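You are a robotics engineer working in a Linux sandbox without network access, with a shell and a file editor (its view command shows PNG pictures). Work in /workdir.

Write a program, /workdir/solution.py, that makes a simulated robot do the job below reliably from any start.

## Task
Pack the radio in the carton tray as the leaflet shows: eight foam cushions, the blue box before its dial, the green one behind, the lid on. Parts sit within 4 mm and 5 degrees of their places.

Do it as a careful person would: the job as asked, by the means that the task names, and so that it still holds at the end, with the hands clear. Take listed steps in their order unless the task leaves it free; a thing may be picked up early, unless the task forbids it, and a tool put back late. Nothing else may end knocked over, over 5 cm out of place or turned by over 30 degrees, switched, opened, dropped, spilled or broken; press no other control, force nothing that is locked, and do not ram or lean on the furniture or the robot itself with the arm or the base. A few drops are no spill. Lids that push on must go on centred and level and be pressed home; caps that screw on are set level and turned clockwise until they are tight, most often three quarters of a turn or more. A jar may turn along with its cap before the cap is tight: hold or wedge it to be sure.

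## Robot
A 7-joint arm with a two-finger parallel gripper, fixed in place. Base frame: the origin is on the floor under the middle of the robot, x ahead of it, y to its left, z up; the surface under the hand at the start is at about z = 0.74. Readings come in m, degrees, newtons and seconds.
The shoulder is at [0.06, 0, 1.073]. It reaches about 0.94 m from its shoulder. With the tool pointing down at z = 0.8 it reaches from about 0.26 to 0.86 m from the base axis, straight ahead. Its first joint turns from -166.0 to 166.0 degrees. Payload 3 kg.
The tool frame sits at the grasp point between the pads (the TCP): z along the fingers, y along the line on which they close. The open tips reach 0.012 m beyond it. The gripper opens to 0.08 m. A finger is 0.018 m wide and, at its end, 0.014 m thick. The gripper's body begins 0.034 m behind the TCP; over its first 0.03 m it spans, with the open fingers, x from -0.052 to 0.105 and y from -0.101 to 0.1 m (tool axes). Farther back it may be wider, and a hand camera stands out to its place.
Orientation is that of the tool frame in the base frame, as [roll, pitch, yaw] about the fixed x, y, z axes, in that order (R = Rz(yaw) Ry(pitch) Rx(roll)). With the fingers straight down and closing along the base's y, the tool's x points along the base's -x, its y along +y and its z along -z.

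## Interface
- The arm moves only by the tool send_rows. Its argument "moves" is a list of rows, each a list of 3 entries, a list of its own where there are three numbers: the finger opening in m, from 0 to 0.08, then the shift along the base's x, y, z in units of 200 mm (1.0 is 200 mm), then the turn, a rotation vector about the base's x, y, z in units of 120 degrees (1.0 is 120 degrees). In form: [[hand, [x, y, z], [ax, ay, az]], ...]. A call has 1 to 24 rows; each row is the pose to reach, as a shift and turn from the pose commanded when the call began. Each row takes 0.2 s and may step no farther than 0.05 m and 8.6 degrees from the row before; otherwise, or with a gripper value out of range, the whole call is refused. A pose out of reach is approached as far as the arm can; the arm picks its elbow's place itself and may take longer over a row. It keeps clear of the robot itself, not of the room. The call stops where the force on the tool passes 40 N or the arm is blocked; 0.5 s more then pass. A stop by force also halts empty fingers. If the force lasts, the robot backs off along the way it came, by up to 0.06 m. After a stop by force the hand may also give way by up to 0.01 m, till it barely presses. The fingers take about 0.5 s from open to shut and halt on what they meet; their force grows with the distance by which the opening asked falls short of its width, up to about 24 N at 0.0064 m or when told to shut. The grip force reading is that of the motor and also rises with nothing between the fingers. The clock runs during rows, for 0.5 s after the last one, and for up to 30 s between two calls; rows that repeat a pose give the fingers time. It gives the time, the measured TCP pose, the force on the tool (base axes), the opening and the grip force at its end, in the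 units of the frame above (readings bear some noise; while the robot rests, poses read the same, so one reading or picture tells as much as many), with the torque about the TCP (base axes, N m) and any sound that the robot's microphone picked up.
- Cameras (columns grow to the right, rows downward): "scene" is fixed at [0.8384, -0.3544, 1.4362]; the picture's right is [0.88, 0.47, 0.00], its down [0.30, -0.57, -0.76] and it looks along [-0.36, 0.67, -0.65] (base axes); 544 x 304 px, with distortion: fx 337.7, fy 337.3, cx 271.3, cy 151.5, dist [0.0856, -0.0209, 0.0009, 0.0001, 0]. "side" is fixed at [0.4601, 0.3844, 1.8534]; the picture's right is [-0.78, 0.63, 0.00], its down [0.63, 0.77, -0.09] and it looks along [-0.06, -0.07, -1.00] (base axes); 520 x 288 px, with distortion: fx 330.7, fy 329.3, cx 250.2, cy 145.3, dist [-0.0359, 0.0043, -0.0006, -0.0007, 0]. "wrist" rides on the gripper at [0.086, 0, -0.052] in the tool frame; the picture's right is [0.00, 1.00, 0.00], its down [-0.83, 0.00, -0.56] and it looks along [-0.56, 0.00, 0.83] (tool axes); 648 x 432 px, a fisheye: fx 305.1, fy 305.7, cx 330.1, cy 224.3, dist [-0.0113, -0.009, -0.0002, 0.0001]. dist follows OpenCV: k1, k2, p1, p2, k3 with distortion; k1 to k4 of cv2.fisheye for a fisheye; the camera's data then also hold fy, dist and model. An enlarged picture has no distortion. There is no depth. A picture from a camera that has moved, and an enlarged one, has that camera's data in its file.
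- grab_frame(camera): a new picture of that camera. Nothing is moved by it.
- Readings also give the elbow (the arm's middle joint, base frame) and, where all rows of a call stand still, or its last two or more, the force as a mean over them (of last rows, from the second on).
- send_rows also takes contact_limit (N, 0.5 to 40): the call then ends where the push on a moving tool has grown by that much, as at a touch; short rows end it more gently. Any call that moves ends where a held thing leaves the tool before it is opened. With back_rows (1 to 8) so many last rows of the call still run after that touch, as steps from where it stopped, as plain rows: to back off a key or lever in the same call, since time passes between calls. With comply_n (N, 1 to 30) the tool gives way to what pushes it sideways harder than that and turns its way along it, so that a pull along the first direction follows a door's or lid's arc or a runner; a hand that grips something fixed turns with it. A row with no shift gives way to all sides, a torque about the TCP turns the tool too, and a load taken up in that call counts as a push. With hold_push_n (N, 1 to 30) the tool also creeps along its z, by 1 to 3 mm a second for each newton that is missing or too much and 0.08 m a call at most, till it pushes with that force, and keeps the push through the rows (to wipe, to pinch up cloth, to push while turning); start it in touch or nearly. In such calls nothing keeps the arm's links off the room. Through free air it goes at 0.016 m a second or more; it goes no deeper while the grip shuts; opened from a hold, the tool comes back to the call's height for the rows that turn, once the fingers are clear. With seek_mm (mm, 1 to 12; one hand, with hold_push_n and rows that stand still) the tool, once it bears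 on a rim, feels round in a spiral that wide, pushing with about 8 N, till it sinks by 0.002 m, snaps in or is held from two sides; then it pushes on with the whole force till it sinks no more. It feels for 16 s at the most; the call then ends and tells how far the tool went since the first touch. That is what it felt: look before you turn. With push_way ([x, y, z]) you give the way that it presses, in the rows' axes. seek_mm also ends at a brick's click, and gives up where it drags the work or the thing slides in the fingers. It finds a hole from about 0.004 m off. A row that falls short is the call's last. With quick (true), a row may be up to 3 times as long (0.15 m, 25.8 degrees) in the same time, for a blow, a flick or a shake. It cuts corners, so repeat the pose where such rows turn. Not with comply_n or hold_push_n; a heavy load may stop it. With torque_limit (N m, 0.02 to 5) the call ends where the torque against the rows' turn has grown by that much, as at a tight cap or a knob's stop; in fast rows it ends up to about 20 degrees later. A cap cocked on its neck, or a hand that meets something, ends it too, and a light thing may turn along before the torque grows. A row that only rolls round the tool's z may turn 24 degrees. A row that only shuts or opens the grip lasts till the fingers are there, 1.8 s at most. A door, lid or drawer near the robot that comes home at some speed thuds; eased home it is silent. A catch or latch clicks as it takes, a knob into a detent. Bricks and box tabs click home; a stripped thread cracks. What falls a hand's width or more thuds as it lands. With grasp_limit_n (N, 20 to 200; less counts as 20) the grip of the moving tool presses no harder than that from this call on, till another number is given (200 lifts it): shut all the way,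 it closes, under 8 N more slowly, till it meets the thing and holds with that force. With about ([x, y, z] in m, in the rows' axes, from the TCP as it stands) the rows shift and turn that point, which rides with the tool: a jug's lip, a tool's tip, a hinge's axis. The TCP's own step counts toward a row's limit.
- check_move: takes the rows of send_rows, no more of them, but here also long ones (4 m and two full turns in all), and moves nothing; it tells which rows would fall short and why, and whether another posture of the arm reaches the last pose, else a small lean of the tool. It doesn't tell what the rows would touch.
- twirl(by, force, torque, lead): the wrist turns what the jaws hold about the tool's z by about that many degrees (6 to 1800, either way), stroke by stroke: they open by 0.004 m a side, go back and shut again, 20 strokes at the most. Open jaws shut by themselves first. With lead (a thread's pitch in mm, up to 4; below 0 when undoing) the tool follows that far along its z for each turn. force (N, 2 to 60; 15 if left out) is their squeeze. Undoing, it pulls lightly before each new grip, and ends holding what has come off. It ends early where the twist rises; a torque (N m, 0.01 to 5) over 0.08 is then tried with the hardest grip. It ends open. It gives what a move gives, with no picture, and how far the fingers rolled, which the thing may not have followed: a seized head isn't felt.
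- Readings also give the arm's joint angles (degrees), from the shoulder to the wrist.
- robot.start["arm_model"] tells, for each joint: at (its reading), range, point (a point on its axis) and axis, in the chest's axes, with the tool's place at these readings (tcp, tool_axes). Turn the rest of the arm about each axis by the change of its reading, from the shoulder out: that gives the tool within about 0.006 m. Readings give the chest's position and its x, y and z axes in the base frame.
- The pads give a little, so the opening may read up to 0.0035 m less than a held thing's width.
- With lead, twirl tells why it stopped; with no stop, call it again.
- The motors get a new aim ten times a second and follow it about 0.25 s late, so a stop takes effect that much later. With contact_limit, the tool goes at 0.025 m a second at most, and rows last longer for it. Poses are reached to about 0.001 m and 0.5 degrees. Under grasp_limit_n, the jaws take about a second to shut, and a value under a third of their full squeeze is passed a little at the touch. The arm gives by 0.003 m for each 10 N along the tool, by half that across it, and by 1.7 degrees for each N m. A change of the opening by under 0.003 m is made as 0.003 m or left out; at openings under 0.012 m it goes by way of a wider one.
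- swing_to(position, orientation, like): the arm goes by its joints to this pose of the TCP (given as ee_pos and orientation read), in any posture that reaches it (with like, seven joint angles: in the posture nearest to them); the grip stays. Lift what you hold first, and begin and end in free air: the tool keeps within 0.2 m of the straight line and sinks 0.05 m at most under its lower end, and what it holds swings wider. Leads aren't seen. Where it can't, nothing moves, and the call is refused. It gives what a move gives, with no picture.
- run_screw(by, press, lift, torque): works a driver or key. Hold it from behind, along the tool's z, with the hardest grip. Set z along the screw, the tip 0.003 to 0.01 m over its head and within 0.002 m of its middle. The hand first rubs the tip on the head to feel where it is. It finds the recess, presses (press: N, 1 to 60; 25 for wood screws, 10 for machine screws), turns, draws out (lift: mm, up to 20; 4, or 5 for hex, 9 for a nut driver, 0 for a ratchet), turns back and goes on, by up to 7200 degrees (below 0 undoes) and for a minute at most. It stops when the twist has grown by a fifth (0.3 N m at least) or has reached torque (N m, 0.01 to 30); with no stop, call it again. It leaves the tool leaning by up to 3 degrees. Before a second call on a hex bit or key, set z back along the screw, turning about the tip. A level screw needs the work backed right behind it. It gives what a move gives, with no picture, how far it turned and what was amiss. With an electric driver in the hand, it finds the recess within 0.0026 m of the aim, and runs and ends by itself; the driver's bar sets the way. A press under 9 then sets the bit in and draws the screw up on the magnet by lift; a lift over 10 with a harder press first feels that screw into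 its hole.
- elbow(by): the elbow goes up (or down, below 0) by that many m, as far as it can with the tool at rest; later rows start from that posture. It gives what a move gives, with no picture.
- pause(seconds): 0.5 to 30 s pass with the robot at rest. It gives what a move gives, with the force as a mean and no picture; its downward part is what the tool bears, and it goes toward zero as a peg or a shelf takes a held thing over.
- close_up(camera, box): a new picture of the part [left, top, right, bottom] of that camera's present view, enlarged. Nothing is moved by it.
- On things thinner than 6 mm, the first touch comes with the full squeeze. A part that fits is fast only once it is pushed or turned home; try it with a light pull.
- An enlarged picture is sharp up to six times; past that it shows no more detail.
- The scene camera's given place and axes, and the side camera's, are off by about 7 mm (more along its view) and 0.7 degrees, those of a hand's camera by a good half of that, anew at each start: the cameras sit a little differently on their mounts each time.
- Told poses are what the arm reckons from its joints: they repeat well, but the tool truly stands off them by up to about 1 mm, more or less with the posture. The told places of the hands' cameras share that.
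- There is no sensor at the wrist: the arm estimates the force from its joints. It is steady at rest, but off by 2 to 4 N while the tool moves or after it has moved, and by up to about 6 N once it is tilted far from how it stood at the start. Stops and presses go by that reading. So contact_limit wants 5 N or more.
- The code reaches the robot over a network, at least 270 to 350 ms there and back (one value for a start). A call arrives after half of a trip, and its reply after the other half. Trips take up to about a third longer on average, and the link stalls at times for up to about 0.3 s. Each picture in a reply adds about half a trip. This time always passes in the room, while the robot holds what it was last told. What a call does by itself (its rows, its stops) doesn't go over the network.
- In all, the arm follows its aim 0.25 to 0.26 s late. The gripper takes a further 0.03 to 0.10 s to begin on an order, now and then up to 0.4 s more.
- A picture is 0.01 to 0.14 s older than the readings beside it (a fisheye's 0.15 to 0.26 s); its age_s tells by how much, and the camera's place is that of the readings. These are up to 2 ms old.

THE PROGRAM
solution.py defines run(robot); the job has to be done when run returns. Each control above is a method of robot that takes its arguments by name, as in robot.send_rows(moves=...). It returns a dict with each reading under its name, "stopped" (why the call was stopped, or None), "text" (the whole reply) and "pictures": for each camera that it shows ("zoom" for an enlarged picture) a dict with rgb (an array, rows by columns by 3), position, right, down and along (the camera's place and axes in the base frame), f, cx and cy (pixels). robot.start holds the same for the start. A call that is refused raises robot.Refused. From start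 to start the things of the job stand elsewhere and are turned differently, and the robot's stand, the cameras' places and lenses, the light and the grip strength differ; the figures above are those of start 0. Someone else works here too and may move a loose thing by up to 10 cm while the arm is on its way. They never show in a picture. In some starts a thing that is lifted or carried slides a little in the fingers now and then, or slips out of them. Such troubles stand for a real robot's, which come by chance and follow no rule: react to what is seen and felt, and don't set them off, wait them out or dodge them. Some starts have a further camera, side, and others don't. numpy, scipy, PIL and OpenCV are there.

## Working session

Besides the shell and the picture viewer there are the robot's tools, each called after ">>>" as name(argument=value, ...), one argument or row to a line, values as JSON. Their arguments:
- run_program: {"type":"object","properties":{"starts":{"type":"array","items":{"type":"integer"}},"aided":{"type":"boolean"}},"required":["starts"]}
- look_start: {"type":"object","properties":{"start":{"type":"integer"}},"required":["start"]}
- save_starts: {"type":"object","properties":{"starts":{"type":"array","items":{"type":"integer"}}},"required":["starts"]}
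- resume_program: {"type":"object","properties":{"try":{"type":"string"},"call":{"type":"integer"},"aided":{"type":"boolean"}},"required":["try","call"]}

Start 0 reads:
t: 0.0
ee_pos: [0.3939, 0.3671, 1.0516]
orientation: [-179.9, 0.0, -180.0]
contact_force: [0.0, 0.0, 0.0]
torque: [0.0, 0.0, 0.0]
gripper_width: 0.08
gripper_force: 0.1
joint angles: [47.7, -7.4, 0.0, 130.2, 0.0, 57.4, 47.7]
elbow: [0.0881, 0.0299, 1.397]
chest position: [0.0, -0.0002, 1.073]
chest axes: [[1.0, 0.0, 0.0], [0.0, 1.0, 0.0], [0.0, 0.0, 1.0]]
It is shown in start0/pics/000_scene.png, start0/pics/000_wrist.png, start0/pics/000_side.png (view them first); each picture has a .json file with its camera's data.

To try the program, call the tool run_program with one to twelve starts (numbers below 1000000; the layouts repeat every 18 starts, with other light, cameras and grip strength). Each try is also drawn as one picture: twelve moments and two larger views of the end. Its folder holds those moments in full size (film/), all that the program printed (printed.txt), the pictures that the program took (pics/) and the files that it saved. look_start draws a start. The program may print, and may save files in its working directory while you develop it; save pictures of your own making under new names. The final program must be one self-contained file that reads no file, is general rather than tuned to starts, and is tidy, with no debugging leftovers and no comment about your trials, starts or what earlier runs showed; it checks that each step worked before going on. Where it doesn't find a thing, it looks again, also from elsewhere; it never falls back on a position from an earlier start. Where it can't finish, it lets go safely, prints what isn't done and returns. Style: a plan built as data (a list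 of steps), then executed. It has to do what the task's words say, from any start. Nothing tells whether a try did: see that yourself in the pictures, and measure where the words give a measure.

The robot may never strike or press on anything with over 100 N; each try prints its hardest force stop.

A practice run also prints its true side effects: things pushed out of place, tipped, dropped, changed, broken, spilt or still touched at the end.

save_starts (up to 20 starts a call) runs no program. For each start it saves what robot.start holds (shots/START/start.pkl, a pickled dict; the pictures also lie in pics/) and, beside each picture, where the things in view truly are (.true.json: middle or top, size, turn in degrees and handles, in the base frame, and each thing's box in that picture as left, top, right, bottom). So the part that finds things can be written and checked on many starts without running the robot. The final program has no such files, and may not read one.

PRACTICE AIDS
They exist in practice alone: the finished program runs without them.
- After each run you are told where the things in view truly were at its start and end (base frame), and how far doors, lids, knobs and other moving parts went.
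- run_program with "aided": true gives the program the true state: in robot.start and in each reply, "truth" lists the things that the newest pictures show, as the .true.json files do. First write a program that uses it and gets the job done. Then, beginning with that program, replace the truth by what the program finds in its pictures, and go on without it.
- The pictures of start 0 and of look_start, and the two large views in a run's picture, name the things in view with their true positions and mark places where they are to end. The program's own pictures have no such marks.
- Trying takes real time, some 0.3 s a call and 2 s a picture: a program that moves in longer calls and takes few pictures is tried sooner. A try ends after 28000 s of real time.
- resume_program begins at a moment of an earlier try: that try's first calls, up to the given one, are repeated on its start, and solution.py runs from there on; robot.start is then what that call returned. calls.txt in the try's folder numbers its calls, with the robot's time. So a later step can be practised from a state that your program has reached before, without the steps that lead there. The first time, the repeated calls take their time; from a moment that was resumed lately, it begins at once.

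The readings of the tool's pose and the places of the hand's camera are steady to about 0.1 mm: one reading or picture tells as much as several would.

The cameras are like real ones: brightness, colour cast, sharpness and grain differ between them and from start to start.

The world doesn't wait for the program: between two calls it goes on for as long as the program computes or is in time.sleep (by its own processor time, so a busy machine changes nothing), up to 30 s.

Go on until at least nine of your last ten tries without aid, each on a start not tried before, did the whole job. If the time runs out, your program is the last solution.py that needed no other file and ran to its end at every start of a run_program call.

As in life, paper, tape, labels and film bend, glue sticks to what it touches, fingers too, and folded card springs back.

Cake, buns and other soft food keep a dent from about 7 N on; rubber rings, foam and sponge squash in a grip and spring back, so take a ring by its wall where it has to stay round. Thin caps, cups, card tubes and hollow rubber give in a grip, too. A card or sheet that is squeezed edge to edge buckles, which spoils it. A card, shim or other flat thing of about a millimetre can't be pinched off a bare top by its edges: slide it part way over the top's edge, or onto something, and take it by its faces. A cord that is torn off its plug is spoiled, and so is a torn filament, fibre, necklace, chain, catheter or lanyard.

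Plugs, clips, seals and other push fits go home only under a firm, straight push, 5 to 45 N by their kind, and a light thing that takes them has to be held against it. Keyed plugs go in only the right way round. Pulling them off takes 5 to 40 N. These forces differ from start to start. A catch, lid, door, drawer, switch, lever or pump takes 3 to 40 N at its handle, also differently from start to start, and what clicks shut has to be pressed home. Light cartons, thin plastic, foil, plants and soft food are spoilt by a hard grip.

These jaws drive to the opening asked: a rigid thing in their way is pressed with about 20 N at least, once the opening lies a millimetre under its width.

```bash
cd /workdir; ls -laR . | head -50; cat start0/pics/*.json; nproc; free -g; python3 -V; pip list 2>/dev/null
```

```text
.:
total 16
drwxr-xr-x  4 agent agent 4096 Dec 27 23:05 .
drwxr-xr-x 22 root  root  4096 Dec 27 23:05 ..
drwxr-xr-x  2 agent agent 4096 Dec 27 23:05 pics
drwxr-xr-x  3 agent agent 4096 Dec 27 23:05 start0

./pics:
total 8
drwxr-xr-x 2 agent agent 4096 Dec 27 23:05 .
drwxr-xr-x 4 agent agent 4096 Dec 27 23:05 ..

./start0:
total 12
drwxr-xr-x 3 agent agent 4096 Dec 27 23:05 .
drwxr-xr-x 4 agent agent 4096 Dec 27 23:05 ..
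drwxr-xr-x 2 agent agent 4096 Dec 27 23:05 pics

./start0/pics:
total 940
drwxr-xr-x 2 agent agent   4096 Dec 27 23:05 .
drwxr-xr-x 3 agent agent   4096 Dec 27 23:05 ..
-rw-r--r-- 1 agent agent    276 Jan  1  1970 000_scene.json
-rw-r--r-- 1 agent agent 298193 Jan  1  1970 000_scene.png
-rw-r--r-- 1 agent agent    278 Jan  1  1970 000_side.json
-rw-r--r-- 1 agent agent 236525 Jan  1  1970 000_side.png
-rw-r--r-- 1 agent agent    274 Jan  1  1970 000_wrist.json
-rw-r--r-- 1 agent agent 404677 Jan  1  1970 000_wrist.png
{"position": [0.8384, -0.3544, 1.4362], "right": [0.8836, 0.4682, 0.0], "down": [0.3026, -0.5711, -0.7631], "along": [-0.3573, 0.6743, -0.6463], "f": 337.7, "cx": 271.3, "cy": 151.5, "fy": 337.3, "dist": [0.0856, -0.0209, 0.0009, 0.0001, 0], "model": "radial", "age_s": 0.106}{"position": [0.4601, 0.3844, 1.8534], "right": [-0.7757, 0.6311, 0.0], "down": [0.6287, 0.7727, -0.0882], "along": [-0.0557, -0.0684, -0.9961], "f": 330.7, "cx": 250.2, "cy": 145.3, "fy": 329.3, "dist": [-0.0359, 0.0043, -0.0006, -0.0007, 0], "model": "radial", "age_s": 0.109}{"position": [0.3082, 0.3674, 1.1032], "right": [-0.0012, 1.0, -0.0026], "down": [0.8268, 0.0024, 0.5625], "along": [0.5625, -0.0014, -0.8268], "f": 305.1, "cx": 330.1, "cy": 224.3, "fy": 305.7, "dist": [-0.0113, -0.009, -0.0002, 0.0001], "model": "fisheye", "age_s": 0.175}2
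               total        used        free      shared  buff/cache   available
Mem:               3           0           3           0           0           3
Swap:              0           0           0
Python 3.13.15
```

View /workdir/start0/pics/000_scene.png

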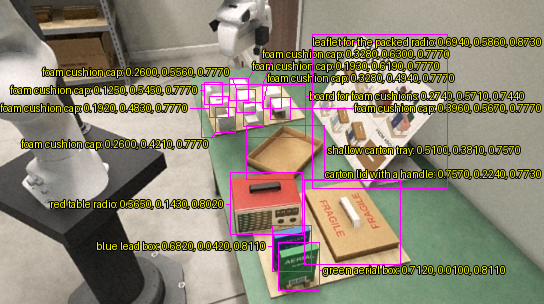

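View /workdir/start0/pics/000_wrist.png

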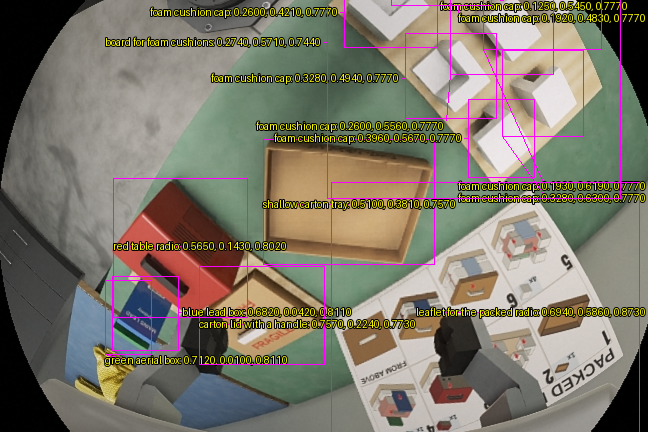

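View /workdir/start0/pics/000_side.png

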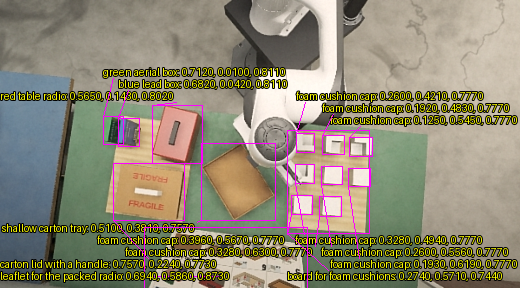

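>>> save_starts(
  starts=[0,1,2,3,4,5,6,7,8,9,10,11,12,13,14,15,16,17],
)

```text
shots/0: start.pkl, pics/000_scene.true.json, pics/000_wrist.true.json, pics/000_side.true.json
shots/1: start.pkl, pics/000_scene.true.json, pics/000_wrist.true.json, pics/000_side.true.json
shots/2: start.pkl, pics/000_scene.true.json, pics/000_wrist.true.json, pics/000_side.true.json
shots/3: start.pkl, pics/000_scene.true.json, pics/000_wrist.true.json, pics/000_side.true.json
shots/4: start.pkl, pics/000_scene.true.json, pics/000_wrist.true.json, pics/000_side.true.json
shots/5: start.pkl, pics/000_scene.true.json, pics/000_wrist.true.json, pics/000_side.true.json
shots/6: start.pkl, pics/000_scene.true.json, pics/000_wrist.true.json, pics/000_side.true.json
shots/7: start.pkl, pics/000_scene.true.json, pics/000_wrist.true.json, pics/000_side.true.json
shots/8: start.pkl, pics/000_scene.true.json, pics/000_wrist.true.json, pics/000_side.true.json
shots/9: start.pkl, pics/000_scene.true.json, pics/000_wrist.true.json, pics/000_side.true.json
shots/10: start.pkl, pics/000_scene.true.json, pics/000_wrist.true.json, pics/000_side.true.json
shots/11: start.pkl, pics/000_scene.true.json, pics/000_wrist.true.json, pics/000_side.true.json
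shots/12: start.pkl, pics/000_scene.true.json, pics/000_wrist.true.json, pics/000_side.true.json
shots/13: start.pkl, pics/000_scene.true.json, pics/000_wrist.true.json, pics/000_side.true.json
shots/14: start.pkl, pics/000_scene.true.json, pics/000_wrist.true.json, pics/000_side.true.json
shots/15: start.pkl, pics/000_scene.true.json, pics/000_wrist.true.json, pics/000_side.true.json
shots/16: start.pkl, pics/000_scene.true.json, pics/000_wrist.true.json, pics/000_side.true.json
shots/17: start.pkl, pics/000_scene.true.json, pics/000_wrist.true.json, pics/000_side.true.json
```

```bash
cd /workdir; ls -R shots/0; cat shots/0/pics/000_scene.true.json; echo; python3 -c "
import pickle
d=pickle.load(open('shots/0/start.pkl','rb'))
for k,v in d.items():
    if k=='pictures':
        for c,p in v.items(): print(c,{a:(b if a!='rgb' else b.shape) for a,b in p.items()})
    else: print(k,':',v)
import numpy,scipy,cv2,PIL
print(numpy.__version__,scipy.__version__,cv2.__version__,PIL.__version__)
"
```

```text
shots/0:
pics
start.pkl

shots/0/pics:
000_scene.json
000_scene.png
000_scene.true.json
000_side.json
000_side.png
000_side.true.json
000_wrist.json
000_wrist.png
000_wrist.true.json
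{"time_s": 0.0, "things": [{"name": "shallow carton tray", "centre": [0.51, 0.381, 0.757], "size": [0.204, 0.154, 0.034], "yaw": 83.0, "tilt": 0, "foot_top_z": [0.74, 0.774], "box": [246, 125, 324, 179]}, {"name": "foam cushion cap", "centre": [0.125, 0.545, 0.777], "size": [0.056, 0.056, 0.056], "yaw": -43.0, "tilt": 0, "foot_top_z": [0.749, 0.805], "box": [204, 82, 222, 104]}, {"name": "foam cushion cap", "centre": [0.192, 0.483, 0.777], "size": [0.056, 0.056, 0.056], "yaw": 47.0, "tilt": 0, "foot_top_z": [0.749, 0.805], "box": [209, 96, 228, 117]}, {"name": "foam cushion cap", "centre": [0.26, 0.421, 0.777], "size": [0.056, 0.056, 0.056], "yaw": 137.0, "tilt": 0, "foot_top_z": [0.749, 0.805], "box": [215, 107, 235, 132]}, {"name": "foam cushion cap", "centre": [0.328, 0.494, 0.777], "size": [0.056, 0.056, 0.056], "yaw": -133.0, "tilt": 0, "foot_top_z": [0.749, 0.805], "box": [243, 102, 263, 126]}, {"name": "foam cushion cap", "centre": [0.26, 0.556, 0.777], "size": [0.056, 0.056, 0.056], "yaw": 179.0, "tilt": 90, "foot_top_z": [0.749, 0.805], "box": [236, 89, 255, 112]}, {"name": "foam cushion cap", "centre": [0.193, 0.619, 0.777], "size": [0.056, 0.056, 0.056], "yaw": -87.0, "tilt": 90, "foot_top_z": [0.749, 0.805], "box": [229, 78, 248, 100]}, {"name": "foam cushion cap", "centre": [0.328, 0.63, 0.777], "size": [0.056, 0.056, 0.056], "yaw": 5.0, "tilt": 90, "foot_top_z": [0.749, 0.805], "box": [262, 85, 281, 108]}, {"name": "foam cushion cap", "centre": [0.396, 0.567, 0.777], "size": [0.056, 0.056, 0.056], "yaw": 91.0, "tilt": 90, "foot_top_z": [0.749, 0.805], "box": [270, 97, 290, 119]}, {"name": "red table radio", "centre": [0.565, 0.143, 0.802], "size": [0.16, 0.11, 0.106], "yaw": 37.0, "tilt": 0, "foot_top_z": [0.749, 0.855], "box": [230, 172, 302, 234]}, {"name":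 "blue lead box", "centre": [0.682, 0.042, 0.811], "size": [0.076, 0.015, 0.12], "yaw": 44.0, "tilt": 0, "foot_top_z": [0.751, 0.871], "box": [272, 225, 311, 271]}, {"name": "green aerial box", "centre": [0.712, 0.01, 0.811], "size": [0.076, 0.015, 0.12], "yaw": 44.0, "tilt": 0, "foot_top_z": [0.751, 0.871], "box": [278, 242, 319, 290]}, {"name": "carton lid with a handle", "centre": [0.757, 0.224, 0.773], "size": [0.207, 0.157, 0.048], "yaw": -46.0, "tilt": 0, "foot_top_z": [0.749, 0.797], "box": [304, 180, 400, 264]}, {"name": "board for foam cushions", "centre": [0.274, 0.571, 0.744], "size": [0.26, 0.33, 0.009], "yaw": -43.0, "tilt": 0, "foot_top_z": [0.74, 0.749], "box": [201, 84, 305, 137]}, {"name": "leaflet for the packed radio", "centre": [0.694, 0.586, 0.873], "size": [0.42, 0.193, 0.265], "yaw": -46.0, "tilt": 0, "foot_top_z": [0.74, 1.005], "box": [312, 34, 447, 188]}]}
stopped : None
text : t: 0.0
ee_pos: [0.3939, 0.3671, 1.0516]
orientation: [-179.9, 0.0, -180.0]
contact_force: [0.0, 0.0, 0.0]
torque: [0.0, 0.0, 0.0]
gripper_width: 0.08
gripper_force: 0.1
joint angles: [47.7, -7.4, 0.0, 130.2, 0.0, 57.4, 47.7]
elbow: [0.0881, 0.0299, 1.397]
chest position: [0.0, -0.0002, 1.073]
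chest axes: [[1.0, 0.0, 0.0], [0.0, 1.0, 0.0], [0.0, 0.0, 1.0]]
t : 0.0
ee_pos : [0.3939, 0.3671, 1.0516]
orientation : [-179.9, 0.0, -180.0]
contact_force : [0.0, 0.0, 0.0]
torque : [0.0, 0.0, 0.0]
gripper_width : 0.08
gripper_force : 0.1
joint angles : [47.7, -7.4, 0.0, 130.2, 0.0, 57.4, 47.7]
elbow : [0.0881, 0.0299, 1.397]
chest position : [0.0, -0.0002, 1.073]
chest axes : [[1.0, 0.0, 0.0], [0.0, 1.0, 0.0], [0.0, 0.0, 1.0]]
scene {'position': array([ 0.8384, -0.3544,  1.4362]), 'right': array([0.8836, 0.4682, 0.    ]), 'down': array([ 0.3026, -0.5711, -0.7631]), 'along': array([-0.3573,  0.6743, -0.6463]), 'f': 337.7, 'cx': 271.3, 'cy': 151.5, 'fy': 337.3, 'dist': array([ 0.0856, -0.0209,  0.0009,  0.0001,  0.    ]), 'model': 'radial', 'age_s': 0.106, 'rgb': (304, 544, 3)}
wrist {'position': array([0.3082, 0.3674, 1.1032]), 'right': array([-0.0012,  1.    , -0.0026]), 'down': array([0.8268, 0.0024, 0.5625]), 'along': array([ 0.5625, -0.0014, -0.8268]), 'f': 305.1, 'cx': 330.1, 'cy': 224.3, 'fy': 305.7, 'dist': array([-0.0113, -0.009 , -0.0002,  0.0001]), 'model': 'fisheye', 'age_s': 0.175, 'rgb': (432, 648, 3)}
side {'position': array([0.4601, 0.3844, 1.8534]), 'right': array([-0.7757,  0.6311,  0.    ]), 'down': array([ 0.6287,  0.7727, -0.0882]), 'along': array([-0.0557, -0.0684, -0.9961]), 'f': 330.7, 'cx': 250.2, 'cy': 145.3, 'fy': 329.3, 'dist': array([-0.0359,  0.0043, -0.0006, -0.0007,  0.    ]), 'model': 'radial', 'age_s': 0.109, 'rgb': (288, 520, 3)}
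arm_model : {'at': [47.7, -7.42, 0.03, 130.16, -0.02, 57.35, 47.7], 'range': [[-164.0, 164.0], [-99.0, 99.0], [-164.0, 164.0], [6.0, 174.0], [-164.0, 164.0], [-33.0, 179.0], [-209.0, 119.0]], 'point': [[0.06, 0.0, 0.0], [0.06, 0.0, 0.0], [0.0325, -0.0302, 0.3134], [0.0876, 0.0303, 0.324], [0.3348, 0.3024, 0.1858], [0.3348, 0.3024, 0.1858], [0.3939, 0.3674, 0.0786]], 'axis': [[0.0, 0.0, 1.0], [-0.7397, 0.673, 0.0], [-0.0869, -0.0956, 0.9916], [-0.74, 0.6726, -0.0001], [0.5658, 0.6224, -0.5408], [-0.7401, 0.6725, -0.0003], [-0.0008, -0.0014, -1.0]], 'slides': [False, False, False, False, False, False, False], 'tcp': [0.3938, 0.3672, -0.0214], 'tool_axes': [[-1.0, -0.0006, 0.0008], [-0.0006, 1.0, -0.0014], [-0.0008, -0.0014, -1.0]]}
2.3.5 1.16.1 4.12.0 12.3.0
```

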